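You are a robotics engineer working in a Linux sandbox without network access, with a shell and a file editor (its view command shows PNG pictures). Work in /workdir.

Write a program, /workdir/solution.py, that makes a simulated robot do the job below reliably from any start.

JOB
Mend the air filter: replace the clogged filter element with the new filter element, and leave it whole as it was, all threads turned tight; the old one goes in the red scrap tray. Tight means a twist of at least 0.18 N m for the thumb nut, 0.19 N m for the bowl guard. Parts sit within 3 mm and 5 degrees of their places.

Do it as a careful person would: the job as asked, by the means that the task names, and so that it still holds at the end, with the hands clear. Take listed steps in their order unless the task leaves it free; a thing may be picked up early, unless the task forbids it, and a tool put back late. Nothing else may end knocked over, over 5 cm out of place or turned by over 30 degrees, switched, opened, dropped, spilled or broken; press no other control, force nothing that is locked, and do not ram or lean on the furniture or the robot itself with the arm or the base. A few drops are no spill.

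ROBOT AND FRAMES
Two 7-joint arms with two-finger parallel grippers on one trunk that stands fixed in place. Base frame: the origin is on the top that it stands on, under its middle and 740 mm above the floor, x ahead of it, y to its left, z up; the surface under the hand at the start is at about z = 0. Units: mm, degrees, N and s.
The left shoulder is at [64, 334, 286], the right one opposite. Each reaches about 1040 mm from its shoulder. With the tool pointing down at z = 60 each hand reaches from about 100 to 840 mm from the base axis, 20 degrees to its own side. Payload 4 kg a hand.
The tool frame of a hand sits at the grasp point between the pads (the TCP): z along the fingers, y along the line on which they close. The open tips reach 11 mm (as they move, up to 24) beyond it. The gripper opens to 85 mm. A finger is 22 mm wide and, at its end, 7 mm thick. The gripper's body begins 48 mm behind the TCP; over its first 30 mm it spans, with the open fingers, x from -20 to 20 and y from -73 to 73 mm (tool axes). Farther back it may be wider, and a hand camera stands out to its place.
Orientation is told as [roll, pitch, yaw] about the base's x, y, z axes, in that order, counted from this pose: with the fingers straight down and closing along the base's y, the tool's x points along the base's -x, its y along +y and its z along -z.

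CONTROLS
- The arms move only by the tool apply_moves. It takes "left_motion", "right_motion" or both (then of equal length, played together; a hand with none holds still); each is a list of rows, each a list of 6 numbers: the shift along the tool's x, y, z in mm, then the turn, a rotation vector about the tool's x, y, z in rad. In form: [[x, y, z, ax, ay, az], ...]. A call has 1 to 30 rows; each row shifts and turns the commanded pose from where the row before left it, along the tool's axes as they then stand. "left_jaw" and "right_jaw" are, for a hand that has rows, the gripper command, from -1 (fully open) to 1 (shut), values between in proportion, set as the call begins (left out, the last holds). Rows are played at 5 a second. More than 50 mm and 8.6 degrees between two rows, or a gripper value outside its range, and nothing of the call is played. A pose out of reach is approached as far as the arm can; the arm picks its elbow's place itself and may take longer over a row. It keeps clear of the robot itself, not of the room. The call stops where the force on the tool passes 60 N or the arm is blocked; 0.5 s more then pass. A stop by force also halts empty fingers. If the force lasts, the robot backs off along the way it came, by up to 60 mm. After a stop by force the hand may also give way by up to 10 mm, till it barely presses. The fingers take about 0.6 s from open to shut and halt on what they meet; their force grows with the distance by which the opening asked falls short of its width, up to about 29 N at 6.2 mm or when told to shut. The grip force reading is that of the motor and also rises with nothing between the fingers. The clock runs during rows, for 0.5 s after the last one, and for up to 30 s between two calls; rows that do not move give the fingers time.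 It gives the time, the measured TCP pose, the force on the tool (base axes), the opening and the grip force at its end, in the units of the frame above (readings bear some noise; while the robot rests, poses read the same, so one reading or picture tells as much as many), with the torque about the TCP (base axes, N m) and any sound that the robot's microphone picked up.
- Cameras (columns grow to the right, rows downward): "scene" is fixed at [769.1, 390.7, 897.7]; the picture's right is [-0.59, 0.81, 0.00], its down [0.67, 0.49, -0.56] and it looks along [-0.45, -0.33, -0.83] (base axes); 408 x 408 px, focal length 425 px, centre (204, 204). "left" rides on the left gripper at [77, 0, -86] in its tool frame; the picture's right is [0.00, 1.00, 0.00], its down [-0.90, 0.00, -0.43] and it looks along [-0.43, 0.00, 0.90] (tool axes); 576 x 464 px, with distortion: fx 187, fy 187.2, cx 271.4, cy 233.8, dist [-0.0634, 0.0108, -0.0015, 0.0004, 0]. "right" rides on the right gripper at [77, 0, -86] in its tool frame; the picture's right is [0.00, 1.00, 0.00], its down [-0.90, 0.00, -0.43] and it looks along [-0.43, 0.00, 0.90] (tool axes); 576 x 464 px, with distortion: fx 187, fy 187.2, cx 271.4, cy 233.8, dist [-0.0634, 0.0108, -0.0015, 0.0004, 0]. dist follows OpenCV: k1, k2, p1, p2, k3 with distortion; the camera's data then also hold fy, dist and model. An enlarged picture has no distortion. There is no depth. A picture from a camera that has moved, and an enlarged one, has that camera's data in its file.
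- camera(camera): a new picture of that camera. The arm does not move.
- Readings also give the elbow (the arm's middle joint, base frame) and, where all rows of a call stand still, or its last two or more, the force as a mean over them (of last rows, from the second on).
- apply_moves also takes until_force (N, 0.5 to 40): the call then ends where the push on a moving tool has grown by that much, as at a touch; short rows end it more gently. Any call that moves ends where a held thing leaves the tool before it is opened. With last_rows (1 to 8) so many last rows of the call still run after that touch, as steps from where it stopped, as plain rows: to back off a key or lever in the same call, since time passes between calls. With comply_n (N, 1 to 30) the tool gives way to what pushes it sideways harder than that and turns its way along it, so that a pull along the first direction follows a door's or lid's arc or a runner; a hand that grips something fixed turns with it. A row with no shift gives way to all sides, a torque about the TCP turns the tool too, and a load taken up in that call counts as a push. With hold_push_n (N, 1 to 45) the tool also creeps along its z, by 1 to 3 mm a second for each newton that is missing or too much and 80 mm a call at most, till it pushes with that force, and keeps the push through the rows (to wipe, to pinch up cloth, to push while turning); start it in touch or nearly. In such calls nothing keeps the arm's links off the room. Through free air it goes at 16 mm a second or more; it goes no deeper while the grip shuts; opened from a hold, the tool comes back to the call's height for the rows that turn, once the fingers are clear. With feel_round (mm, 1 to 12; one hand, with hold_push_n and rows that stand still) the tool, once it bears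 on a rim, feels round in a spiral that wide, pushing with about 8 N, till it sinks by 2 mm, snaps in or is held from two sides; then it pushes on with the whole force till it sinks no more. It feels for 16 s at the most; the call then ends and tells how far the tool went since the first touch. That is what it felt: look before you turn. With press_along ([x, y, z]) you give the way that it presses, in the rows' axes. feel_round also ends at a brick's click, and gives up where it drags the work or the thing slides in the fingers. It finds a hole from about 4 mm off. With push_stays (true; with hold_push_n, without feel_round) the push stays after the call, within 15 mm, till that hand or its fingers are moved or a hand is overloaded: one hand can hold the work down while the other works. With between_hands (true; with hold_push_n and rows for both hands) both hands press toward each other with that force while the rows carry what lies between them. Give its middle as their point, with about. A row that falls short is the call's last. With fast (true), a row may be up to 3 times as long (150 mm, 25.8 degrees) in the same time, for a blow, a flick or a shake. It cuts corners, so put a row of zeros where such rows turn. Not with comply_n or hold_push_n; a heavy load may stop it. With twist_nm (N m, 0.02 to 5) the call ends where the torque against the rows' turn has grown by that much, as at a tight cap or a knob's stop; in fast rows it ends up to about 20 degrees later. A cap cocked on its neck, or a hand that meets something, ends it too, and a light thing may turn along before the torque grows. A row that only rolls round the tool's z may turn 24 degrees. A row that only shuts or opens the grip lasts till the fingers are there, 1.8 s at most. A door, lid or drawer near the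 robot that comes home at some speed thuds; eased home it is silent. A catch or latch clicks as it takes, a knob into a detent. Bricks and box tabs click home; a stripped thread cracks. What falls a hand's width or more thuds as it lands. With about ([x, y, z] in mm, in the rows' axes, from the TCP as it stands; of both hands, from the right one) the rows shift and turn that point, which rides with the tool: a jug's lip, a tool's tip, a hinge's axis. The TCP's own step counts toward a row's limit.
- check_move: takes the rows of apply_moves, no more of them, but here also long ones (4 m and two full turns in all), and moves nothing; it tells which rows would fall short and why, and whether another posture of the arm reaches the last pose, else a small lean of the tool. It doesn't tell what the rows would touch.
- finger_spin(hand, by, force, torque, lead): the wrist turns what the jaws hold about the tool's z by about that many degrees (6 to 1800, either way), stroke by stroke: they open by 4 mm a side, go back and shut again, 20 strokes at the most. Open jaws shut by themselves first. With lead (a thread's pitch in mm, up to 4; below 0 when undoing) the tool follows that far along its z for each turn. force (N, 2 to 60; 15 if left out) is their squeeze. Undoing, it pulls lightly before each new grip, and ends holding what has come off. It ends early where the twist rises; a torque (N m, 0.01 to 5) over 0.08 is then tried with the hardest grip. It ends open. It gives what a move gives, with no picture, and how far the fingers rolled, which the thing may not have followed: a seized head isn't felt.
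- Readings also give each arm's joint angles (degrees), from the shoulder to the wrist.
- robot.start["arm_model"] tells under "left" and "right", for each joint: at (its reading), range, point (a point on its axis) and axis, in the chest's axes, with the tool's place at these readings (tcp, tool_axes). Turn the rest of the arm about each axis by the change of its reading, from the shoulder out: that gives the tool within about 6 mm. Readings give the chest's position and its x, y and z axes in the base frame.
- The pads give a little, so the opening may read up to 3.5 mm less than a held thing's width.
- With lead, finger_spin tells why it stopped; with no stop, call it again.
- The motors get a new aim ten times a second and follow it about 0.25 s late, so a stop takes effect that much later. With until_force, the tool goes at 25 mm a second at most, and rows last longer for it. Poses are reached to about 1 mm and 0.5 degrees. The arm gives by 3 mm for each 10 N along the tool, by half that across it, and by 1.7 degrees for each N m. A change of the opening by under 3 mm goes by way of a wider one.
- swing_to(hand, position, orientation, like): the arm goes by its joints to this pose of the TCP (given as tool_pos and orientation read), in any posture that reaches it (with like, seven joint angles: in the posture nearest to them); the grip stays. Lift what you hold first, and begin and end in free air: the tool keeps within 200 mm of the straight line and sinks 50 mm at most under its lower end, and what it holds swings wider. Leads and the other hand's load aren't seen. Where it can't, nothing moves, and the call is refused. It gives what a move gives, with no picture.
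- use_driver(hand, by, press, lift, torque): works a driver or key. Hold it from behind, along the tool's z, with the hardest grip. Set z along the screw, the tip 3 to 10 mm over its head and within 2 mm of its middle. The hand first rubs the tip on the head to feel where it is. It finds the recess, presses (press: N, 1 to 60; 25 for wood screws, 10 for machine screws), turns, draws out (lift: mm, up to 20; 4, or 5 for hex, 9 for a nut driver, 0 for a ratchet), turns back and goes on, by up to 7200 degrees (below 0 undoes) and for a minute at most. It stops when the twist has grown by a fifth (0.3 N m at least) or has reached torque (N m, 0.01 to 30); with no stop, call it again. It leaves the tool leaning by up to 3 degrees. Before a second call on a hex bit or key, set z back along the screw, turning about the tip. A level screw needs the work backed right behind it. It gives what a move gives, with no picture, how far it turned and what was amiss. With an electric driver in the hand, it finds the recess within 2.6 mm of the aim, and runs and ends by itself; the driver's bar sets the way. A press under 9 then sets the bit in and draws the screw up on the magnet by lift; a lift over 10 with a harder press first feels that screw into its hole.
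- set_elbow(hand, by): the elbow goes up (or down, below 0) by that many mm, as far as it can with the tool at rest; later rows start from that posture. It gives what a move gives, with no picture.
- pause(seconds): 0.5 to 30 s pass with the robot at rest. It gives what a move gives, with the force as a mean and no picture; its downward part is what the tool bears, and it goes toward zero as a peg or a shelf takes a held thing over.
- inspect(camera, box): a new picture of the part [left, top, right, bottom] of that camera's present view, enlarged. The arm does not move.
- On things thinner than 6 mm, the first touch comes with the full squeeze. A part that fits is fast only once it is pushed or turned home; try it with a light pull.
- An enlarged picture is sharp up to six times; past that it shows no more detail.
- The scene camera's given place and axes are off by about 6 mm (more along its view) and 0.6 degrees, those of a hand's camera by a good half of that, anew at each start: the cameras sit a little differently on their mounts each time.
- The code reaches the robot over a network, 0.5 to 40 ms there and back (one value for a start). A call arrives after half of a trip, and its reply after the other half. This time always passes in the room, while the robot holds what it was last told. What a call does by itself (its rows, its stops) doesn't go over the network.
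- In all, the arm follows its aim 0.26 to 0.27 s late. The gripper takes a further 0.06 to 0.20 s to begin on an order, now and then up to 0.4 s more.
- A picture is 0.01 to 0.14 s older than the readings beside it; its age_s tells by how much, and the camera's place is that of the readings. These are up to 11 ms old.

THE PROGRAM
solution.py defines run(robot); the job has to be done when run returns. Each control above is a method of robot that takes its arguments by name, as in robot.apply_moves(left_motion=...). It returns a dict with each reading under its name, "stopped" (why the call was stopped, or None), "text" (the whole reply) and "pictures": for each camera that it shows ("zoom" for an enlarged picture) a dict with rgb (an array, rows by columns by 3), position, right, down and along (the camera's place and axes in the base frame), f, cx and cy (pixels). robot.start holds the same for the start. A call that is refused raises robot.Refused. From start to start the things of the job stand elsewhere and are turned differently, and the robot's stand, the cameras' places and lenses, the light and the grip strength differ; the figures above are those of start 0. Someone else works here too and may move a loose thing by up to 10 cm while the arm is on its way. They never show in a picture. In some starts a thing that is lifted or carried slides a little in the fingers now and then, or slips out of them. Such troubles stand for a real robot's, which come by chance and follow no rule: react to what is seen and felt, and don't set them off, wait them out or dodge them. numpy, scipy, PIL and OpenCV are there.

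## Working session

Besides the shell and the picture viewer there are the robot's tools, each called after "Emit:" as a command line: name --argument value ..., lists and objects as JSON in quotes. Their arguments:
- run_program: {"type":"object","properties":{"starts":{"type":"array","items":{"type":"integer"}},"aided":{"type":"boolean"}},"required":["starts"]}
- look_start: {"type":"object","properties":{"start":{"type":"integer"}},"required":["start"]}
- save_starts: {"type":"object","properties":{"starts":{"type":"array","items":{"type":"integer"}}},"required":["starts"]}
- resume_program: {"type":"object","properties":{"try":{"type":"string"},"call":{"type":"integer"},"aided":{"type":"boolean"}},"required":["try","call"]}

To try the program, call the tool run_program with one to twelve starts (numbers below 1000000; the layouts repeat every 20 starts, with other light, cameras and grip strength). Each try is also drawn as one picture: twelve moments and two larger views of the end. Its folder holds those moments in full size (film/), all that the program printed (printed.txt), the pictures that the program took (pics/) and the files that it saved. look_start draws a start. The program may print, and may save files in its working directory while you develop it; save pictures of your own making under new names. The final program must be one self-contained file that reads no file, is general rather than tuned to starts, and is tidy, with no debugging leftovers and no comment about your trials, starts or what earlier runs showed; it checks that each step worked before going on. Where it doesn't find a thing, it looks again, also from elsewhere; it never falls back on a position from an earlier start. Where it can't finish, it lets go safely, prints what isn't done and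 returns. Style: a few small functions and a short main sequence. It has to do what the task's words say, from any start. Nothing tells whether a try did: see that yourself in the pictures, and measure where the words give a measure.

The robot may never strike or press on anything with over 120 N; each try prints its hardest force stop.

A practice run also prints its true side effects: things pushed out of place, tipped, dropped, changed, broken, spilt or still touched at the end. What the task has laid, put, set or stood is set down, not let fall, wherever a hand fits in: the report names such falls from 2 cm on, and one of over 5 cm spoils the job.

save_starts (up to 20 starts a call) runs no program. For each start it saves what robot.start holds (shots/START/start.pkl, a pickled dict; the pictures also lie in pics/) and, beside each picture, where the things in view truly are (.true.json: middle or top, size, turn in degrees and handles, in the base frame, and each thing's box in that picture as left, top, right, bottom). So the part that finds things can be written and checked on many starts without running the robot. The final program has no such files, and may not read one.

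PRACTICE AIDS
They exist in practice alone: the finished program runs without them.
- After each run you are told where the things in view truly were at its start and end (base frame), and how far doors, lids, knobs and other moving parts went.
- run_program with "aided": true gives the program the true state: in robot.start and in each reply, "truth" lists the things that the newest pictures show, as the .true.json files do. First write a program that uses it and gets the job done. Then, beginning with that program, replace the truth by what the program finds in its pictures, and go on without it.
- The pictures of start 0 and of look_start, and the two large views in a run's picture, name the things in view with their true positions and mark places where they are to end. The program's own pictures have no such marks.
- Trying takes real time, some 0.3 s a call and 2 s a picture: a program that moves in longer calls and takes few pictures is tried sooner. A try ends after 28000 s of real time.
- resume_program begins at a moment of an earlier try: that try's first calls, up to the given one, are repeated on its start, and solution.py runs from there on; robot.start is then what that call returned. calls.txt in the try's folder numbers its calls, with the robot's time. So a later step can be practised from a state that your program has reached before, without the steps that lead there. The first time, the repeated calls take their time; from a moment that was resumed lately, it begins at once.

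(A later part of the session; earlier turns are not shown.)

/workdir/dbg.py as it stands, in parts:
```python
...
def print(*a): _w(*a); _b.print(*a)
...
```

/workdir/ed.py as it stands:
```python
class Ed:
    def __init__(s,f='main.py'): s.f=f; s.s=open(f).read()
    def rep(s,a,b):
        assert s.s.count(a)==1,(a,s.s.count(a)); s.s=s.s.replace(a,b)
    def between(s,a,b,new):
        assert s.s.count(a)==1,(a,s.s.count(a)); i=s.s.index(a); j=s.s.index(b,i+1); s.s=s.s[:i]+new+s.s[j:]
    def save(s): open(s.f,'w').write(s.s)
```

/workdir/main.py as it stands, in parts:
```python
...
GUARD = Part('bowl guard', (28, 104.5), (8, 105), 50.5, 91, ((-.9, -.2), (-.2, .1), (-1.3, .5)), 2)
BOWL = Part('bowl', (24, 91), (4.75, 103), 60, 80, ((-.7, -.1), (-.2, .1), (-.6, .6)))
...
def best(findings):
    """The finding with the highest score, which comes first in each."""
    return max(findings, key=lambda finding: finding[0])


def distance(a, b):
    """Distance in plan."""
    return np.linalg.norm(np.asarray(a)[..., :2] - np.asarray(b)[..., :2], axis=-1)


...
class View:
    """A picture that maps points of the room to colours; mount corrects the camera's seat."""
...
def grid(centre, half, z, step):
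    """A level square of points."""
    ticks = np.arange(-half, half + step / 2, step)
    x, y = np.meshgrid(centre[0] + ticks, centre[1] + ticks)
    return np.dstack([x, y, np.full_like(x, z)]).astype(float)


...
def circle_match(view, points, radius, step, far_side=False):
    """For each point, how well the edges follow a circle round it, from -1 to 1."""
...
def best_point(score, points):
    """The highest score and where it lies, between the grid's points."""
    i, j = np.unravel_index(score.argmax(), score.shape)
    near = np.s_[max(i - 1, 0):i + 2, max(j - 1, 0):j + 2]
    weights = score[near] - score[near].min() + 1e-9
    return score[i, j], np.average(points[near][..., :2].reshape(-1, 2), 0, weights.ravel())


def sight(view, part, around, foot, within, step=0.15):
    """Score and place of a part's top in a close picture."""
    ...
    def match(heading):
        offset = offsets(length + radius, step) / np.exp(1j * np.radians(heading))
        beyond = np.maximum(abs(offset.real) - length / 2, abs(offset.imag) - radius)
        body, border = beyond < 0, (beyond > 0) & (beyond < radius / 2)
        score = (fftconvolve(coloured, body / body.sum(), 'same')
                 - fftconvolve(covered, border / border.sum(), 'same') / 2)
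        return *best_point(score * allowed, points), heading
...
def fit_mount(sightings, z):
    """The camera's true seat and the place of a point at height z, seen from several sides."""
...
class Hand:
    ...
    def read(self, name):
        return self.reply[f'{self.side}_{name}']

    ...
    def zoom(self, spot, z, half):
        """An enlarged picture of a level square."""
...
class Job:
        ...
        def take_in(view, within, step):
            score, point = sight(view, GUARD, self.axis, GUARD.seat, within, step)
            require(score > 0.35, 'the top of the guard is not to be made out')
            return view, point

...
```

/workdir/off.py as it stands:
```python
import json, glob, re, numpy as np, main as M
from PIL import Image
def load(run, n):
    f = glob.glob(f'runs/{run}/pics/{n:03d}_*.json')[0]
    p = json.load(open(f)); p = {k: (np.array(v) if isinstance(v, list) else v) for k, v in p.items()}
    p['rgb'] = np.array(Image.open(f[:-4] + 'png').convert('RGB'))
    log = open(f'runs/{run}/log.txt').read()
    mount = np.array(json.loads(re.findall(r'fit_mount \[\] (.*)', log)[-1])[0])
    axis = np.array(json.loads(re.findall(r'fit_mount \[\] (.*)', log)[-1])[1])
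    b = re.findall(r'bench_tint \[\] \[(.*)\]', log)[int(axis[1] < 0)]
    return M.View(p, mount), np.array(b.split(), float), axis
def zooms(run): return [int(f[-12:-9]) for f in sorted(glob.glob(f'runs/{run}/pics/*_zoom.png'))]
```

Emit:
run_program --starts '[86,87,88,89]' --aided true

```text
start 86: the program ran to its end; ended at 685 s after 298 calls; force stops 0; side effects: none; picture: runs/035_start86/film.png
truly, at the start (base frame, mm): new filter element middle [630.0, 171.0, 20.0], turned -171.0 degrees; clear filter bowl middle [410.0, 85.0, 112.0], turned 180.0 degrees; bowl guard middle [410.0, 85.0, 103.0], turned 180.0 degrees; clogged filter element middle [410.0, 85.0, 96.0], turned 180.0 degrees; scrap top [175.0, 85.0, 4.0], turned 180.0 degrees; air filter leaflet middle [436.0, -215.0, 133.0], turned 164.0 degrees
truly, at the end (base frame, mm): swirl ring middle [410.0, 85.0, 71.0], turned 180.0 degrees; new filter element middle [630.0, 171.0, 20.0], turned -171.0 degrees; baffle disc middle [410.0, 85.0, 122.0], turned 180.0 degrees; clear filter bowl middle [339.0, 224.0, 52.0], turned -151.0 degrees; thumb nut middle [410.0, 85.0, 135.0], turned 127.0 degrees; bowl guard middle [470.0, 225.0, 52.0], turned -168.0 degrees; clogged filter element middle [410.0, 85.0, 96.0], turned 180.0 degrees; scrap top [175.0, 85.0, 4.0], turned 180.0 degrees; red scrap tray middle [175.0, 85.0, 18.0], turned 180.0 degrees; air filter leaflet middle [436.0, -215.0, 133.0], turned 164.0 degrees
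flipped thumb nut [180]
Trouble: the thumb nut slid over its thread and was turned over.
done

start 87: the program ran to its end; ended at 670 s after 290 calls; force stops 0; side effects: none; picture: runs/035_start87/film.png
truly, at the start (base frame, mm): new filter element middle [502.0, -1.0, 20.0], turned -58.0 degrees; clear filter bowl middle [410.0, 85.0, 112.0], turned 180.0 degrees; bowl guard middle [410.0, 85.0, 103.0], turned 180.0 degrees; scrap top [175.0, 85.0, 4.0], turned 180.0 degrees; air filter leaflet middle [427.0, -215.0, 133.0], turned 171.0 degrees
truly, at the end (base frame, mm): swirl ring middle [410.0, 85.0, 71.0], turned 180.0 degrees; new filter element middle [502.0, -1.0, 20.0], turned -58.0 degrees; baffle disc middle [410.0, 85.0, 122.0], turned 180.0 degrees; clear filter bowl middle [340.0, 225.0, 52.0], turned -172.0 degrees; thumb nut middle [410.0, 85.0, 135.0], turned 144.0 degrees; bowl guard middle [459.0, 225.0, 52.0], turned -156.0 degrees; clogged filter element middle [410.0, 85.0, 96.0], turned 180.0 degrees; scrap top [175.0, 85.0, 4.0], turned 180.0 degrees; red scrap tray middle [175.0, 85.0, 18.0], turned 180.0 degrees; air filter leaflet middle [427.0, -215.0, 133.0], turned 171.0 degrees
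flipped thumb nut [180]
Trouble: the thumb nut slid over its thread and was turned over.
done

start 88: the program ran to its end; ended at 795 s after 341 calls; force stops 0; side effects: none; picture: runs/035_start88/film.png
truly, at the start (base frame, mm): new filter element middle [127.0, 41.0, 20.0], turned -35.0 degrees; clear filter bowl middle [390.0, -85.0, 112.0], turned 0.0 degrees; bowl guard middle [390.0, -85.0, 103.0], turned 0.0 degrees; clogged filter element middle [390.0, -85.0, 96.0], turned 0.0 degrees; scrap top [625.0, -85.0, 4.0], turned 0.0 degrees; air filter leaflet middle [485.0, 156.0, 133.0], turned 10.0 degrees
truly, at the end (base frame, mm): swirl ring middle [390.0, -85.0, 71.0], turned 1.0 degrees; new filter element middle [127.0, 41.0, 20.0], turned -35.0 degrees; baffle disc middle [390.0, -85.0, 122.0], turned 1.0 degrees; clear filter bowl middle [331.0, -225.0, 52.0], turned 34.0 degrees; thumb nut middle [390.0, -85.0, 135.0], turned -39.0 degrees; bowl guard middle [449.0, -224.0, 52.0], turned 173.0 degrees; clogged filter element middle [390.0, -85.0, 96.0], turned 1.0 degrees; scrap top [625.0, -85.0, 4.0], turned 0.0 degrees; air filter leaflet middle [485.0, 156.0, 133.0], turned 10.0 degrees; red scrap tray middle [625.0, -85.0, 18.0], turned 0.0 degrees
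flipped thumb nut [180]
Trouble: the thumb nut is no longer where it was.
Trouble: the thumb nut does not go down to its place.
Trouble: the thumb nut slid over its thread and was turned over.
done

start 89: the program ran to its end; ended at 697 s after 298 calls; force stops 0; side effects: none; picture: runs/035_start89/film.png
truly, at the start (base frame, mm): swirl ring middle [390.0, -85.0, 71.0], turned 0.0 degrees; new filter element middle [346.0, -211.0, 20.0], turned 102.0 degrees; clear filter bowl middle [390.0, -85.0, 112.0], turned 0.0 degrees; bowl guard middle [390.0, -85.0, 103.0], turned 0.0 degrees; clogged filter element middle [390.0, -85.0, 96.0], turned 0.0 degrees; scrap top [625.0, -85.0, 4.0], turned 0.0 degrees; air filter leaflet middle [475.0, 122.0, 133.0], turned 1.0 degrees
truly, at the end (base frame, mm): swirl ring middle [390.0, -85.0, 71.0], turned 0.0 degrees; new filter element middle [346.0, -211.0, 20.0], turned 102.0 degrees; baffle disc middle [390.0, -85.0, 122.0], turned 0.0 degrees; clear filter bowl middle [229.0, -95.0, 52.0], turned -121.0 degrees; thumb nut middle [390.0, -85.0, 135.0], turned -147.0 degrees; bowl guard middle [459.0, -225.0, 52.0], turned -168.0 degrees; clogged filter element middle [390.0, -85.0, 96.0], turned 0.0 degrees; scrap top [625.0, -85.0, 4.0], turned 0.0 degrees; air filter leaflet middle [475.0, 122.0, 133.0], turned 1.0 degrees; red scrap tray middle [625.0, -85.0, 18.0], turned 0.0 degrees
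flipped thumb nut [180]
Trouble: the thumb nut slid over its thread and was turned over.
done
```

```bash
cd /workdir; cat > /tmp/cal.py <<'E'
import sys; sys.path.insert(0,'/workdir')
from off import *
for run in ['034_start90','035_start86','035_start87','034_start82','027_start41']:
    zs=zooms(run)[:5]
    print(run)
    for n in zs:
        v,b,ax=load(run,n)
        out=[]
        for step in (0.15,0.25,0.4):
            row=[]
            for (r,z) in (M.GUARD.rim,M.GUARD.core):
                g=M.grid(ax,33,M.GUARD.seat+z,step)
                sc=[(M.circle_match(v,g,r*k,step)*(M.distance(g,ax)<3)).max() for k in (0.96,0.98,1,1.02,1.04)]
                row.append(np.round(sc,2).tolist())
            out.append(row)
        print(n, out[0], out[2])
E
python /tmp/cal.py
```

```text
034_start90
7 [[0.44, 0.79, 0.51, 0.32, 0.26], [0.75, 0.72, 0.56, 0.44, 0.37]] [[0.68, 0.83, 0.65, 0.39, 0.33], [0.73, 0.7, 0.65, 0.57, 0.5]]
11 [[0.75, 0.76, 0.53, 0.35, 0.28], [0.72, 0.79, 0.75, 0.58, 0.48]] [[0.81, 0.83, 0.67, 0.47, 0.37], [0.68, 0.7, 0.71, 0.7, 0.67]]
16 [[0.54, 0.73, 0.49, 0.34, 0.29], [0.64, 0.69, 0.67, 0.54, 0.45]] [[0.68, 0.77, 0.65, 0.45, 0.37], [0.59, 0.58, 0.61, 0.63, 0.61]]
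21 [[0.64, 0.66, 0.41, 0.28, 0.23], [0.55, 0.64, 0.6, 0.45, 0.4]] [[0.71, 0.71, 0.51, 0.35, 0.29], [0.59, 0.57, 0.53, 0.53, 0.53]]
23 [[0.75, 0.6, 0.37, 0.27, 0.23], [0.59, 0.58, 0.48, 0.39, 0.37]] [[0.76, 0.65, 0.49, 0.33, 0.27], [0.5, 0.51, 0.53, 0.53, 0.52]]
035_start86
9 [[0.41, 0.82, 0.66, 0.37, 0.28], [0.58, 0.52, 0.5, 0.42, 0.37]] [[0.64, 0.86, 0.77, 0.5, 0.34], [0.46, 0.45, 0.43, 0.43, 0.42]]
13 [[0.44, 0.73, 0.65, 0.45, 0.33], [0.57, 0.66, 0.7, 0.62, 0.48]] [[0.65, 0.83, 0.78, 0.58, 0.41], [0.64, 0.65, 0.65, 0.63, 0.61]]
18 [[0.48, 0.82, 0.65, 0.43, 0.32], [0.62, 0.72, 0.77, 0.67, 0.52]] [[0.74, 0.88, 0.77, 0.59, 0.41], [0.65, 0.68, 0.7, 0.7, 0.69]]
23 [[0.44, 0.76, 0.59, 0.41, 0.32], [0.6, 0.71, 0.77, 0.65, 0.5]] [[0.67, 0.83, 0.71, 0.55, 0.4], [0.64, 0.65, 0.67, 0.68, 0.67]]
25 [[0.6, 0.88, 0.6, 0.44, 0.38], [0.57, 0.62, 0.6, 0.49, 0.44]] [[0.76, 0.87, 0.73, 0.58, 0.45], [0.51, 0.53, 0.55, 0.55, 0.55]]
035_start87
7 [[0.39, 0.86, 0.51, 0.39, 0.34], [0.54, 0.55, 0.56, 0.54, 0.44]] [[0.65, 0.87, 0.73, 0.49, 0.4], [0.45, 0.46, 0.46, 0.48, 0.47]]
11 [[0.4, 0.79, 0.82, 0.5, 0.4], [0.5, 0.59, 0.65, 0.59, 0.49]] [[0.57, 0.85, 0.87, 0.65, 0.48], [0.62, 0.63, 0.63, 0.62, 0.6]]
16 [[0.42, 0.86, 0.74, 0.51, 0.37], [0.59, 0.65, 0.71, 0.66, 0.52]] [[0.63, 0.87, 0.85, 0.66, 0.46], [0.63, 0.64, 0.65, 0.66, 0.64]]
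21 [[0.38, 0.63, 0.76, 0.48, 0.36], [0.55, 0.65, 0.72, 0.69, 0.54]] [[0.49, 0.77, 0.81, 0.63, 0.47], [0.64, 0.66, 0.67, 0.68, 0.68]]
23 [[0.4, 0.66, 0.8, 0.52, 0.41], [0.49, 0.59, 0.63, 0.55, 0.42]] [[0.54, 0.8, 0.85, 0.67, 0.54], [0.48, 0.52, 0.54, 0.56, 0.56]]
034_start82
7 [[0.39, 0.75, 0.67, 0.38, 0.26], [0.48, 0.46, 0.36, 0.36, 0.3]] [[0.63, 0.86, 0.8, 0.52, 0.38], [0.48, 0.47, 0.43, 0.4, 0.4]]
11 [[0.45, 0.73, 0.65, 0.44, 0.34], [0.57, 0.65, 0.71, 0.68, 0.53]] [[0.67, 0.83, 0.77, 0.57, 0.43], [0.65, 0.65, 0.66, 0.65, 0.64]]
16 [[0.42, 0.78, 0.7, 0.48, 0.34], [0.62, 0.71, 0.76, 0.74, 0.65]] [[0.65, 0.86, 0.83, 0.65, 0.46], [0.68, 0.7, 0.73, 0.75, 0.75]]
21 [[0.39, 0.66, 0.64, 0.43, 0.33], [0.58, 0.67, 0.72, 0.68, 0.58]] [[0.57, 0.79, 0.76, 0.6, 0.45], [0.64, 0.65, 0.66, 0.67, 0.67]]
23 [[0.51, 0.82, 0.66, 0.46, 0.39], [0.54, 0.6, 0.61, 0.58, 0.5]] [[0.71, 0.87, 0.8, 0.62, 0.48], [0.5, 0.52, 0.54, 0.55, 0.56]]
027_start41
10 [[0.39, 0.74, 0.77, 0.37, 0.32], [0.51, 0.52, 0.45, 0.46, 0.4]] [[0.58, 0.85, 0.83, 0.53, 0.41], [0.46, 0.46, 0.44, 0.45, 0.46]]
14 [[0.38, 0.63, 0.8, 0.5, 0.37], [0.56, 0.6, 0.66, 0.66, 0.57]] [[0.49, 0.76, 0.84, 0.67, 0.47], [0.61, 0.63, 0.64, 0.65, 0.64]]
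19 [[0.35, 0.59, 0.77, 0.53, 0.4], [0.58, 0.68, 0.73, 0.75, 0.69]] [[0.47, 0.79, 0.88, 0.73, 0.52], [0.66, 0.68, 0.71, 0.73, 0.74]]
24 [[0.34, 0.47, 0.77, 0.51, 0.39], [0.58, 0.63, 0.71, 0.74, 0.65]] [[0.44, 0.69, 0.81, 0.67, 0.51], [0.63, 0.64, 0.66, 0.67, 0.68]]
26 [[0.37, 0.55, 0.83, 0.56, 0.43], [0.47, 0.57, 0.62, 0.62, 0.55]] [[0.51, 0.72, 0.87, 0.79, 0.59], [0.5, 0.53, 0.54, 0.56, 0.56]]
```

```bash
cd /workdir; python - <<'E'
import glob,re,collections,numpy as np
d=collections.defaultdict(list)
for f in sorted(glob.glob('runs/02[4-9]*/log.txt')+glob.glob('runs/03*/log.txt')):
    L=open(f).read().split('\n'); ctx=''
    for l in L:
        if ' inspect ' in l or ' camera ' in l: ctx=l.split()[2]
        m=re.match(r"   > (sight|pick_out|pick_out_fallen) \['(.*)'\] \[([-\d.]+),",l)
        if m:
            c=[k for k in ('calibrate','load_offset','find','get_ready','pick_up') if k in ctx][:1]
            d[(m[1],m[2],c[0] if c else ctx)].append((float(m[3]),f.split('/')[1]))
for k in sorted(d):
    v=sorted(d[k]); print(k,len(v),'median',np.median([x[0] for x in v]),v[:6])
E
```

```text
('pick_out', 'baffle disc', 'find') 20 median 0.92 [(0.89, '031_start89'), (0.9, '027_start76'), (0.9, '031_start89'), (0.91, '027_start71'), (0.91, '027_start78'), (0.91, '031_start85')]
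('pick_out', 'bowl', 'find') 53 median 0.39 [(0.13, '025_start55'), (0.15, '025_start55'), (0.21, '025_start55'), (0.23, '025_start55'), (0.23, '025_start55'), (0.24, '025_start55')]
('pick_out', 'bowl guard', '') 40 median 0.725 [(0.53, '024_start62'), (0.56, '024_start41'), (0.65, '024_start63'), (0.65, '025_start25'), (0.65, '026_start25'), (0.67, '024_start43')]
('pick_out', 'bowl guard', 'find') 35 median 0.86 [(0.26, '025_start25'), (0.26, '025_start30'), (0.26, '026_start30'), (0.28, '025_start27'), (0.32, '025_start25'), (0.35, '025_start30')]
('pick_out', 'bowl guard', 'get_ready') 64 median 0.71 [(0.55, '027_start41'), (0.61, '027_start71'), (0.62, '032_start82'), (0.62, '034_start82'), (0.63, '031_start82'), (0.63, '031_start83')]
('pick_out', 'clogged element', 'find') 105 median 0.19 [(0.06, '031_start85'), (0.06, '031_start85'), (0.06, '031_start85'), (0.07, '031_start85'), (0.11, '031_start85'), (0.11, '031_start86')]
('pick_out', 'new element', '') 40 median 0.89 [(0.31, '024_start53'), (0.37, '024_start66'), (0.73, '024_start41'), (0.75, '024_start62'), (0.79, '024_start41'), (0.8, '024_start62')]
('pick_out', 'new element', 'find') 67 median 0.87 [(0.09, '025_start55'), (0.09, '025_start55'), (0.1, '025_start55'), (0.15, '025_start55'), (0.16, '025_start27'), (0.18, '025_start27')]
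('pick_out', 'new element', 'get_ready') 64 median 0.89 [(0.4, '032_start82'), (0.4, '034_start82'), (0.41, '031_start82'), (0.48, '031_start86'), (0.48, '035_start86'), (0.69, '027_start80')]
('pick_out', 'thumb nut', 'find') 176 median 0.4 [(0.0, '027_start80'), (0.0, '031_start82'), (0.0, '031_start82'), (0.0, '031_start82'), (0.0, '031_start82'), (0.0, '031_start82')]
('pick_out_fallen', 'bowl', 'find') 31 median 0.91 [(0.27, '025_start55'), (0.31, '025_start55'), (0.37, '025_start55'), (0.5, '031_start89'), (0.52, '025_start55'), (0.53, '031_start89')]
('pick_out_fallen', 'bowl guard', 'find') 13 median 0.92 [(0.72, '025_start55'), (0.73, '026_start55'), (0.9, '025_start55'), (0.9, '025_start55'), (0.92, '025_start25'), (0.92, '025_start25')]
('pick_out_fallen', 'clogged element', 'find') 101 median 0.15 [(0.01, '031_start86'), (0.01, '031_start86'), (0.01, '031_start86'), (0.02, '031_start86'), (0.02, '031_start86'), (0.03, '031_start83')]
('pick_out_fallen', 'new element', 'find') 32 median 0.7050000000000001 [(0.15, '025_start55'), (0.29, '025_start27'), (0.41, '025_start27'), (0.41, '025_start55'), (0.41, '025_start55'), (0.47, '025_start27')]
('pick_out_fallen', 'thumb nut', 'find') 16 median 0.95 [(0.16, '032_start82'), (0.92, '034_start82'), (0.94, '032_start82'), (0.94, '032_start82'), (0.94, '035_start86'), (0.94, '035_start86')]
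('sight', 'baffle disc', 'load_offset') 33 median 0.83 [(0.67, '031_start89'), (0.68, '031_start89'), (0.77, '027_start78'), (0.78, '027_start71'), (0.78, '027_start77'), (0.79, '027_start70')]
('sight', 'baffle disc', 'pick_up') 19 median 0.89 [(0.67, '031_start89'), (0.68, '031_start89'), (0.85, '027_start74'), (0.85, '027_start78'), (0.86, '027_start41'), (0.86, '027_start76')]
('sight', 'bowl', 'load_offset') 32 median 0.66 [(0.63, '027_start75'), (0.63, '027_start80'), (0.64, '027_start75'), (0.64, '031_start88'), (0.65, '027_start55'), (0.65, '027_start71')]
('sight', 'bowl', 'pick_up') 22 median 0.675 [(0.63, '025_start30'), (0.66, '026_start27'), (0.66, '026_start55'), (0.66, '031_start87'), (0.67, '027_start41'), (0.67, '027_start74')]
('sight', 'bowl guard', 'calibrate') 520 median 0.63 [(0.33, '034_start90'), (0.38, '024_start66'), (0.38, '026_start55'), (0.38, '032_start90'), (0.39, '025_start55'), (0.39, '025_start55')]
('sight', 'bowl guard', 'load_offset') 32 median 0.755 [(0.11, '027_start76'), (0.55, '027_start75'), (0.55, '031_start84'), (0.56, '027_start75'), (0.59, '027_start55'), (0.59, '031_start84')]
('sight', 'bowl guard', 'pick_up') 21 median 0.84 [(0.71, '027_start55'), (0.73, '026_start55'), (0.73, '031_start84'), (0.79, '027_start76'), (0.8, '026_start25'), (0.81, '027_start76')]
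('sight', 'clogged element', 'pick_up') 3 median 0.91 [(0.89, '031_start83'), (0.91, '032_start87'), (0.92, '031_start83')]
('sight', 'new element', 'load_offset') 34 median 0.765 [(0.45, '027_start75'), (0.53, '027_start41'), (0.59, '027_start74'), (0.66, '027_start76'), (0.69, '031_start84'), (0.7, '027_start79')]
('sight', 'new element', 'pick_up') 34 median 0.88 [(0.02, '027_start76'), (0.82, '027_start79'), (0.83, '027_start55'), (0.84, '026_start55'), (0.85, '025_start55'), (0.85, '031_start83')]
('sight', 'thumb nut', 'load_offset') 65 median 0.74 [(0.66, '031_start88'), (0.67, '027_start70'), (0.67, '032_start90'), (0.67, '032_start90'), (0.67, '032_start90'), (0.68, '032_start90')]
('sight', 'thumb nut', 'pick_up') 48 median 0.74 [(0.01, '027_start80'), (0.01, '031_start89'), (0.01, '035_start88'), (0.65, '034_start82'), (0.66, '031_start88'), (0.66, '031_start89')]
```

```bash
cd /workdir; python - <<'E'
from ed import Ed
e=Ed()
e.rep('''def sight(view, part, around, foot, within, step=0.15):
    """Score and place of a part's top in a close picture."""
''','''def sight(view, part, around, foot, within, step=0.15, scale=1):
    """Score and place of a part's top in a close picture, which shows it at the given scale."""
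''')
e.rep('''    score = (circle_match(view, rim, part.rim[0], step)
             + 2 * circle_match(view, core, part.core[0], step, far_side=part is BOWL)) / 3
    return best_point(score * (distance(core, around) < within), core)
''','''    score = (circle_match(view, rim, scale * part.rim[0], step)
             + 2 * circle_match(view, core, scale * part.core[0], step, far_side=part is BOWL)) / 3
    return best_point(score * (distance(core, around) < within), core)
''')
e.rep('''            score, point = sight(view, GUARD, self.axis, GUARD.seat, within, step)
''','''            score, point = best(sight(view, GUARD, self.axis, GUARD.seat, within, step, scale)
                                for scale in np.linspace(0.88, 1.12, 13))
''')
e.save()
E
cat > /tmp/cal2.py <<'E'
import sys,time; sys.path.insert(0,'/workdir')
from off import *
for run in ['034_start90','032_start90','035_start86','035_start87','034_start82','027_start41','027_start55','024_start66']:
    zs=zooms(run)[:5]
    views=[load(run,n)[0] for n in zs]; ax0=load(run,zs[0])[2]
    for scales in ([1],np.linspace(.88,1.12,13)):
        t=time.time()
        top=M.GUARD.seat+M.GUARD.core[1]; mount=np.zeros(6); ax=ax0+2; S=[]; sc=[]
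        def take(v,w,st):
            s,p,k=M.best((*M.sight(v,M.GUARD,ax,M.GUARD.seat,w,st,k),k) for k in scales); sc.append(f'{s:.2f}@{k:.2f}'); return v,p
        for v in views:
            S.append(take(M.View(v.picture,mount),18,.4)); mount,ax,_=M.fit_mount(S,top)
        S=[take(M.View(v.picture,mount),3,.15) for v in views]
        mount,ax,mis=M.fit_mount(S,top)
        print(run,' '.join(sc),mount.round(1),ax.round(2),round(mis,2),round(time.time()-t,1))
E
python /tmp/cal2.py
```

```text
034_start90 0.40@1.00 0.42@1.00 0.42@1.00 0.50@1.00 0.44@1.00 0.48@1.00 0.54@1.00 0.49@1.00 0.43@1.00 0.32@1.00 [-0.8  4.5 -7.5  0.2 -0.   0.2] [390.23 -85.81] 0.36 1.6
034_start90 0.76@0.94 0.74@0.92 0.64@0.92 0.56@0.96 0.57@0.96 0.72@0.98 0.78@0.98 0.71@0.98 0.65@0.98 0.62@0.96 [-0.7  4.6 -8.   0.2 -0.   0.2] [390.25 -85.83] 0.36 16.6
032_start90 0.38@1.00 0.42@1.00 0.40@1.00 0.53@1.00 0.48@1.00 0.54@1.00 0.61@1.00 0.51@1.00 0.47@1.00 0.36@1.00 [-0.5  4.7 -8.   0.2 -0.1  0.2] [390.19 -85.69] 0.26 1.3
032_start90 0.74@0.94 0.72@0.92 0.64@0.92 0.58@0.98 0.56@0.96 0.71@0.98 0.75@0.98 0.71@0.98 0.65@0.98 0.59@0.96 [-0.5  4.7 -8.1  0.2 -0.1  0.2] [390.2  -85.74] 0.2 19.4
035_start86 0.43@1.00 0.50@1.00 0.51@1.00 0.67@1.00 0.57@1.00 0.53@1.00 0.64@1.00 0.64@1.00 0.62@1.00 0.49@1.00 [ 0.4 -0.9 -6.2  0.3  0.1 -0.1] [409.59  84.68] 0.18 1.7
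035_start86 0.58@0.96 0.70@0.96 0.73@0.94 0.71@0.98 0.65@0.98 0.61@0.98 0.68@0.98 0.73@0.98 0.73@0.98 0.70@0.98 [ 0.5 -0.8 -6.3  0.3  0.  -0.2] [409.52  84.68] 0.18 19.7
035_start87 0.55@1.00 0.70@1.00 0.67@1.00 0.69@1.00 0.62@1.00 0.53@1.00 0.68@1.00 0.68@1.00 0.70@1.00 0.63@1.00 [ 0.5 -3.4 -1.3  0.2  0.2 -0.1] [409.71  84.74] 0.21 1.4
035_start87 0.58@0.98 0.70@1.00 0.71@0.98 0.69@1.00 0.64@0.98 0.65@0.98 0.69@1.00 0.69@1.00 0.71@1.00 0.65@1.00 [ 0.5 -3.4 -1.2  0.2  0.1 -0.2] [409.69  84.75] 0.23 17.8
034_start82 0.43@1.00 0.51@1.00 0.60@1.00 0.66@1.00 0.60@1.00 0.44@1.00 0.64@1.00 0.72@1.00 0.66@1.00 0.57@1.00 [ 4.6  3.1 -3.8  0.1  0.1  0.1] [459.88  84.51] 0.15 1.4
034_start82 0.59@0.96 0.70@0.96 0.76@0.96 0.68@0.98 0.65@0.98 0.55@0.98 0.69@0.98 0.73@0.98 0.69@0.98 0.68@0.98 [ 4.6  3.1 -3.6  0.   0.1  0.1] [459.84  84.52] 0.17 17.4
027_start41 0.53@1.00 0.65@1.00 0.69@1.00 0.70@1.00 0.65@1.00 0.52@1.00 0.71@1.00 0.74@1.00 0.74@1.00 0.70@1.00 [ 4.2 -0.6 -3.   0.1  0.2 -0.1] [409.45  85.29] 0.32 1.7
027_start41 0.59@0.98 0.69@0.98 0.76@0.98 0.69@1.00 0.65@1.00 0.58@0.98 0.70@1.00 0.74@1.00 0.74@1.00 0.70@1.00 [ 4.2 -0.6 -3.   0.1  0.2 -0.1] [409.47  85.29] 0.31 20.5
027_start55 0.40@1.00 0.40@1.00 0.51@1.00 0.63@1.00 0.51@1.00 0.46@1.00 0.49@1.00 0.61@1.00 0.56@1.00 0.39@1.00 [-2.9  0.1 -8.3  0.4  0.1  0.2] [409.63  84.52] 0.11 1.8
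027_start55 0.61@0.94 0.68@0.92 0.77@0.94 0.72@0.98 0.64@0.98 0.63@0.98 0.70@0.98 0.80@0.98 0.78@0.98 0.67@0.98 [-2.9  0.2 -8.   0.4  0.1  0.2] [409.61  84.55] 0.11 19.6
024_start66 0.38@1.00 0.44@1.00 0.61@1.00 0.74@1.00 0.67@1.00 0.51@1.00 0.67@1.00 0.75@1.00 0.76@1.00 0.61@1.00 [-1.8  3.9 -3.5  0.   0.1  0.2] [410.42  84.76] 0.12 1.5
024_start66 0.55@0.96 0.66@0.94 0.79@0.96 0.75@0.98 0.68@0.98 0.63@0.98 0.70@0.98 0.80@0.98 0.79@0.98 0.72@0.98 [-1.9  3.9 -3.8  0.   0.1  0.2] [410.4   84.74] 0.17 17.5
```

```bash
cd /workdir; python - <<'E'
from ed import Ed
e=Ed()
e.rep('''        def take_in(view, within, step):
''','''        def take_in(view, within, step, slack):
''')
e.rep("for scale in np.linspace(0.88, 1.12, 13))","for scale in np.linspace(1 - slack, 1 + slack, 7))")
e.rep("sightings.append(take_in(hand.zoom(self.axis, top, 45), 18, 0.4))","sightings.append(take_in(hand.zoom(self.axis, top, 45), 18, 0.4, 0.12))")
e.rep('''        sightings = [take_in(View(view.picture, hand.mount), 3, 0.15) for view, _ in sightings]
''','''        sightings = [take_in(View(view.picture, hand.mount), 3, 0.15, 0.045)
                     for view, _ in sightings]
''')
e.save()
E
awk 'length>100' main.py; cat main.py dbg.py > solution.py; cp main.py old/main_v6.py
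```

```text
(no output)
```

Emit:
run_program --starts '[100,101,102,103,104,105,106,107,108,109,110,111]'

```text
start 100: the program ran to its end; ended at 752 s after 361 calls; force stops 0; side effects: none; picture: runs/036_start100/film.png
truly, at the start (base frame, mm): new filter element middle [592.0, 129.0, 20.0], turned -157.0 degrees; clear filter bowl middle [360.0, 85.0, 112.0], turned 180.0 degrees; bowl guard middle [360.0, 85.0, 103.0], turned 180.0 degrees; clogged filter element middle [360.0, 85.0, 96.0], turned 180.0 degrees; scrap top [125.0, 85.0, 4.0], turned 180.0 degrees; air filter leaflet middle [451.0, -183.0, 133.0], turned 173.0 degrees; red scrap tray middle [125.0, 85.0, 18.0], turned 180.0 degrees
truly, at the end (base frame, mm): swirl ring middle [360.0, 85.0, 71.0], turned 180.0 degrees; new filter element middle [361.0, 84.0, 96.0], turned -158.0 degrees; baffle disc middle [360.0, 85.0, 122.0], turned 139.0 degrees; clear filter bowl middle [359.0, 85.0, 112.0], turned -155.0 degrees; thumb nut middle [360.0, 85.0, 135.0], turned 147.0 degrees; bowl guard middle [360.0, 85.0, 103.0], turned -180.0 degrees; clogged filter element middle [125.0, 86.0, 24.0], turned -140.0 degrees; scrap top [125.0, 85.0, 4.0], turned 180.0 degrees; air filter leaflet middle [451.0, -183.0, 133.0], turned 173.0 degrees; red scrap tray middle [125.0, 85.0, 18.0], turned 180.0 degrees
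The filter is mended.

start 101: the program ran to its end; ended at 789 s after 378 calls; force stops 0; side effects: none; picture: runs/036_start101/film.png
truly, at the start (base frame, mm): new filter element middle [514.0, 148.0, 20.0], turned -135.0 degrees; clear filter bowl middle [410.0, 85.0, 112.0], turned 180.0 degrees; bowl guard middle [410.0, 85.0, 103.0], turned 180.0 degrees; scrap top [175.0, 85.0, 4.0], turned 180.0 degrees; air filter leaflet middle [459.0, -184.0, 133.0], turned 172.0 degrees
truly, at the end (base frame, mm): swirl ring middle [410.0, 85.0, 71.0], turned 180.0 degrees; new filter element middle [410.0, 85.0, 96.0], turned -136.0 degrees; baffle disc middle [410.0, 85.0, 122.0], turned -148.0 degrees; clear filter bowl middle [410.0, 85.0, 112.0], turned -80.0 degrees; thumb nut middle [410.0, 85.0, 135.0], turned -52.0 degrees; bowl guard middle [410.0, 85.0, 103.0], turned -109.0 degrees; clogged filter element middle [176.0, 86.0, 24.0], turned 23.0 degrees; scrap top [175.0, 85.0, 4.0], turned 180.0 degrees; air filter leaflet middle [459.0, -184.0, 133.0], turned 172.0 degrees; red scrap tray middle [175.0, 85.0, 18.0], turned 180.0 degrees
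Trouble: the baffle disc is no longer where it was.
The filter is mended.

start 102: the program ran to its end; ended at 782 s after 377 calls; force stops 0; side effects: none; picture: runs/036_start102/film.png
truly, at the start (base frame, mm): swirl ring middle [460.0, 85.0, 71.0], turned 180.0 degrees; new filter element middle [753.0, 27.0, 20.0], turned -36.0 degrees; clear filter bowl middle [460.0, 85.0, 112.0], turned 180.0 degrees; bowl guard middle [460.0, 85.0, 103.0], turned 180.0 degrees; clogged filter element middle [460.0, 85.0, 96.0], turned 180.0 degrees; scrap top [225.0, 85.0, 4.0], turned 180.0 degrees; air filter leaflet middle [471.0, -215.0, 133.0], turned 164.0 degrees; red scrap tray middle [225.0, 85.0, 18.0], turned 180.0 degrees
truly, at the end (base frame, mm): swirl ring middle [460.0, 85.0, 71.0], turned 180.0 degrees; new filter element middle [459.0, 85.0, 96.0], turned -103.0 degrees; baffle disc middle [459.0, 85.0, 122.0], turned 180.0 degrees; clear filter bowl middle [460.0, 86.0, 112.0], turned -172.0 degrees; thumb nut middle [460.0, 85.0, 135.0], turned -157.0 degrees; bowl guard middle [460.0, 85.0, 103.0], turned -111.0 degrees; clogged filter element middle [227.0, 86.0, 24.0], turned 112.0 degrees; scrap top [225.0, 85.0, 4.0], turned 180.0 degrees; air filter leaflet middle [471.0, -215.0, 133.0], turned 164.0 degrees; red scrap tray middle [225.0, 85.0, 18.0], turned 180.0 degrees
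The filter is mended.

start 103: the program ran to its end; ended at 770 s after 393 calls; force stops 0; side effects: none; picture: runs/036_start103/film.png
truly, at the start (base frame, mm): new filter element middle [238.0, -51.0, 20.0], turned 165.0 degrees; clear filter bowl middle [390.0, -85.0, 112.0], turned 0.0 degrees; bowl guard middle [390.0, -85.0, 103.0], turned 0.0 degrees; clogged filter element middle [390.0, -85.0, 96.0], turned 0.0 degrees; scrap top [625.0, -85.0, 4.0], turned 0.0 degrees; air filter leaflet middle [405.0, 122.0, 133.0], turned 0.0 degrees; red scrap tray middle [625.0, -85.0, 18.0], turned 0.0 degrees
truly, at the end (base frame, mm): swirl ring middle [390.0, -85.0, 71.0], turned 0.0 degrees; new filter element middle [389.0, -85.0, 96.0], turned 164.0 degrees; clear filter bowl middle [390.0, -85.0, 112.0], turned 93.0 degrees; bowl guard middle [390.0, -85.0, 103.0], turned 173.0 degrees; clogged filter element middle [625.0, -84.0, 24.0], turned 56.0 degrees; scrap top [625.0, -85.0, 4.0], turned 0.0 degrees; air filter leaflet middle [405.0, 122.0, 133.0], turned 0.0 degrees; red scrap tray middle [625.0, -85.0, 18.0], turned 0.0 degrees
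Trouble: the new element is no longer where it was.
The filter is mended.

start 104: the program ran to its end; ended at 788 s after 377 calls; force stops 0; side effects: none; picture: runs/036_start104/film.png
truly, at the start (base frame, mm): swirl ring middle [390.0, -85.0, 71.0], turned 0.0 degrees; new filter element middle [231.0, -124.0, 20.0], turned -126.0 degrees; clear filter bowl middle [390.0, -85.0, 112.0], turned 0.0 degrees; bowl guard middle [390.0, -85.0, 103.0], turned 0.0 degrees; clogged filter element middle [390.0, -85.0, 96.0], turned 0.0 degrees; scrap top [625.0, -85.0, 4.0], turned 0.0 degrees; air filter leaflet middle [452.0, 146.0, 133.0], turned 8.0 degrees
truly, at the end (base frame, mm): swirl ring middle [390.0, -85.0, 71.0], turned 0.0 degrees; new filter element middle [390.0, -85.0, 96.0], turned -126.0 degrees; clear filter bowl middle [390.0, -85.0, 112.0], turned 5.0 degrees; thumb nut middle [390.0, -85.0, 135.0], turned -97.0 degrees; bowl guard middle [390.0, -85.0, 103.0], turned -104.0 degrees; clogged filter element middle [626.0, -84.0, 24.0], turned 19.0 degrees; scrap top [625.0, -85.0, 4.0], turned 0.0 degrees; air filter leaflet middle [452.0, 146.0, 133.0], turned 8.0 degrees; red scrap tray middle [625.0, -85.0, 18.0], turned 0.0 degrees
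Trouble: the new element is no longer where it was.
Trouble: the bowl slid in the fingers.
The filter is mended.

start 105: the program ran to its end; ended at 737 s after 333 calls; force stops 0; side effects: none; picture: runs/036_start105/film.png
truly, at the start (base frame, mm): swirl ring middle [390.0, -85.0, 71.0], turned 0.0 degrees; new filter element middle [272.0, -11.0, 20.0], turned -74.0 degrees; clear filter bowl middle [390.0, -85.0, 112.0], turned 0.0 degrees; bowl guard middle [390.0, -85.0, 103.0], turned 0.0 degrees; clogged filter element middle [390.0, -85.0, 96.0], turned 0.0 degrees; scrap top [625.0, -85.0, 4.0], turned 0.0 degrees; air filter leaflet middle [506.0, 203.0, 133.0], turned 10.0 degrees; red scrap tray middle [625.0, -85.0, 18.0], turned 0.0 degrees
truly, at the end (base frame, mm): new filter element middle [390.0, -85.0, 96.0], turned -74.0 degrees; clear filter bowl middle [390.0, -85.0, 112.0], turned 31.0 degrees; bowl guard middle [390.0, -85.0, 103.0], turned 174.0 degrees; clogged filter element middle [625.0, -84.0, 24.0], turned -119.0 degrees; scrap top [625.0, -85.0, 4.0], turned 0.0 degrees; red scrap tray middle [625.0, -85.0, 18.0], turned 0.0 degrees; air filter leaflet middle [506.0, 203.0, 133.0], turned 10.0 degrees
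The filter is mended.

start 106: the program ran to its end; ended at 726 s after 357 calls; force stops 0; side effects: none; picture: runs/036_start106/film.png
truly, at the start (base frame, mm): swirl ring middle [410.0, 85.0, 71.0], turned 180.0 degrees; new filter element middle [630.0, 171.0, 20.0], turned -171.0 degrees; clear filter bowl middle [410.0, 85.0, 112.0], turned 180.0 degrees; bowl guard middle [410.0, 85.0, 103.0], turned 180.0 degrees; clogged filter element middle [410.0, 85.0, 96.0], turned 180.0 degrees; scrap top [175.0, 85.0, 4.0], turned 180.0 degrees; air filter leaflet middle [436.0, -215.0, 133.0], turned 164.0 degrees
truly, at the end (base frame, mm): swirl ring middle [410.0, 85.0, 71.0], turned 180.0 degrees; new filter element middle [410.0, 86.0, 96.0], turned -171.0 degrees; baffle disc middle [410.0, 85.0, 122.0], turned -138.0 degrees; clear filter bowl middle [411.0, 85.0, 112.0], turned -165.0 degrees; thumb nut middle [410.0, 85.0, 135.0], turned -179.0 degrees; bowl guard middle [410.0, 85.0, 103.0], turned -160.0 degrees; clogged filter element middle [175.0, 86.0, 24.0], turned 74.0 degrees; scrap top [175.0, 85.0, 4.0], turned 180.0 degrees; air filter leaflet middle [436.0, -215.0, 133.0], turned 164.0 degrees; red scrap tray middle [175.0, 85.0, 18.0], turned 180.0 degrees
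The filter is mended.

start 107: the program ran to its end; ended at 715 s after 346 calls; force stops 0; side effects: none; picture: runs/036_start107/film.png
truly, at the start (base frame, mm): swirl ring middle [410.0, 85.0, 71.0], turned 180.0 degrees; new filter element middle [502.0, -1.0, 20.0], turned -58.0 degrees; clear filter bowl middle [410.0, 85.0, 112.0], turned 180.0 degrees; bowl guard middle [410.0, 85.0, 103.0], turned 180.0 degrees; clogged filter element middle [410.0, 85.0, 96.0], turned 180.0 degrees; scrap top [175.0, 85.0, 4.0], turned 180.0 degrees; air filter leaflet middle [427.0, -215.0, 133.0], turned 171.0 degrees
truly, at the end (base frame, mm): swirl ring middle [410.0, 85.0, 71.0], turned 180.0 degrees; new filter element middle [410.0, 85.0, 96.0], turned -58.0 degrees; baffle disc middle [410.0, 85.0, 122.0], turned -134.0 degrees; clear filter bowl middle [410.0, 84.0, 112.0], turned -151.0 degrees; thumb nut middle [410.0, 85.0, 135.0], turned -179.0 degrees; bowl guard middle [410.0, 85.0, 103.0], turned -168.0 degrees; clogged filter element middle [174.0, 84.0, 24.0], turned 71.0 degrees; scrap top [175.0, 85.0, 4.0], turned 180.0 degrees; air filter leaflet middle [427.0, -215.0, 133.0], turned 171.0 degrees; red scrap tray middle [175.0, 85.0, 18.0], turned 180.0 degrees
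The filter is mended.

start 108: the program ran to its end; ended at 822 s after 377 calls; force stops 0; side effects: none; picture: runs/036_start108/film.png
truly, at the start (base frame, mm): swirl ring middle [390.0, -85.0, 71.0], turned 0.0 degrees; new filter element middle [127.0, 41.0, 20.0], turned -35.0 degrees; clear filter bowl middle [390.0, -85.0, 112.0], turned 0.0 degrees; bowl guard middle [390.0, -85.0, 103.0], turned 0.0 degrees; clogged filter element middle [390.0, -85.0, 96.0], turned 0.0 degrees; scrap top [625.0, -85.0, 4.0], turned 0.0 degrees; air filter leaflet middle [485.0, 156.0, 133.0], turned 10.0 degrees
truly, at the end (base frame, mm): swirl ring middle [390.0, -85.0, 71.0], turned 0.0 degrees; new filter element middle [390.0, -84.0, 96.0], turned -36.0 degrees; clear filter bowl middle [390.0, -84.0, 112.0], turned -74.0 degrees; bowl guard middle [390.0, -85.0, 103.0], turned -157.0 degrees; clogged filter element middle [626.0, -83.0, 24.0], turned 90.0 degrees; scrap top [625.0, -85.0, 4.0], turned 0.0 degrees; air filter leaflet middle [485.0, 156.0, 133.0], turned 10.0 degrees; red scrap tray middle [625.0, -85.0, 18.0], turned 0.0 degrees
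The filter is mended.

start 109: the program ran to its end; ended at 792 s after 375 calls; force stops 0; side effects: none; picture: runs/036_start109/film.png
truly, at the start (base frame, mm): swirl ring middle [390.0, -85.0, 71.0], turned 0.0 degrees; new filter element middle [346.0, -211.0, 20.0], turned 102.0 degrees; clear filter bowl middle [390.0, -85.0, 112.0], turned 0.0 degrees; bowl guard middle [390.0, -85.0, 103.0], turned 0.0 degrees; clogged filter element middle [390.0, -85.0, 96.0], turned 0.0 degrees; scrap top [625.0, -85.0, 4.0], turned 0.0 degrees; air filter leaflet middle [475.0, 122.0, 133.0], turned 1.0 degrees; red scrap tray middle [625.0, -85.0, 18.0], turned 0.0 degrees
truly, at the end (base frame, mm): swirl ring middle [390.0, -85.0, 71.0], turned 0.0 degrees; new filter element middle [390.0, -84.0, 96.0], turned 173.0 degrees; clear filter bowl middle [390.0, -85.0, 112.0], turned -113.0 degrees; thumb nut middle [390.0, -85.0, 135.0], turned -85.0 degrees; bowl guard middle [390.0, -85.0, 103.0], turned -137.0 degrees; clogged filter element middle [626.0, -84.0, 24.0], turned 41.0 degrees; scrap top [625.0, -85.0, 4.0], turned 0.0 degrees; air filter leaflet middle [475.0, 122.0, 133.0], turned 1.0 degrees; red scrap tray middle [625.0, -85.0, 18.0], turned 0.0 degrees
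The filter is mended.

start 110: the program ran to its end; ended at 742 s after 357 calls; force stops 0; side effects: none; picture: runs/036_start110/film.png
truly, at the start (base frame, mm): new filter element middle [247.0, -148.0, 20.0], turned -114.0 degrees; clear filter bowl middle [390.0, -85.0, 112.0], turned 0.0 degrees; bowl guard middle [390.0, -85.0, 103.0], turned 0.0 degrees; clogged filter element middle [390.0, -85.0, 96.0], turned 0.0 degrees; scrap top [625.0, -85.0, 4.0], turned 0.0 degrees; air filter leaflet middle [473.0, 140.0, 133.0], turned 8.0 degrees
truly, at the end (base frame, mm): new filter element middle [390.0, -85.0, 96.0], turned -115.0 degrees; clear filter bowl middle [391.0, -85.0, 112.0], turned 71.0 degrees; thumb nut middle [390.0, -85.0, 135.0], turned -55.0 degrees; bowl guard middle [390.0, -85.0, 103.0], turned -129.0 degrees; clogged filter element middle [625.0, -83.0, 24.0], turned 27.0 degrees; scrap top [625.0, -85.0, 4.0], turned 0.0 degrees; air filter leaflet middle [473.0, 140.0, 133.0], turned 8.0 degrees; red scrap tray middle [625.0, -85.0, 18.0], turned 0.0 degrees
The filter is mended.

start 111: the program ran to its end; ended at 806 s after 397 calls; force stops 0; side effects: none; picture: runs/036_start111/film.png
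truly, at the start (base frame, mm): swirl ring middle [390.0, -85.0, 71.0], turned 0.0 degrees; new filter element middle [248.0, -207.0, 20.0], turned -176.0 degrees; clear filter bowl middle [390.0, -85.0, 112.0], turned 0.0 degrees; bowl guard middle [390.0, -85.0, 103.0], turned 0.0 degrees; clogged filter element middle [390.0, -85.0, 96.0], turned 0.0 degrees; scrap top [625.0, -85.0, 4.0], turned 0.0 degrees; air filter leaflet middle [462.0, 174.0, 133.0], turned 12.0 degrees
truly, at the end (base frame, mm): new filter element middle [391.0, -85.0, 96.0], turned 52.0 degrees; baffle disc middle [390.0, -85.0, 122.0], turned 148.0 degrees; clear filter bowl middle [390.0, -85.0, 112.0], turned -149.0 degrees; bowl guard middle [390.0, -85.0, 103.0], turned 173.0 degrees; clogged filter element middle [626.0, -84.0, 24.0], turned -80.0 degrees; scrap top [625.0, -85.0, 4.0], turned 0.0 degrees; air filter leaflet middle [462.0, 174.0, 133.0], turned 12.0 degrees; red scrap tray middle [625.0, -85.0, 18.0], turned 0.0 degrees
The filter is mended.
```

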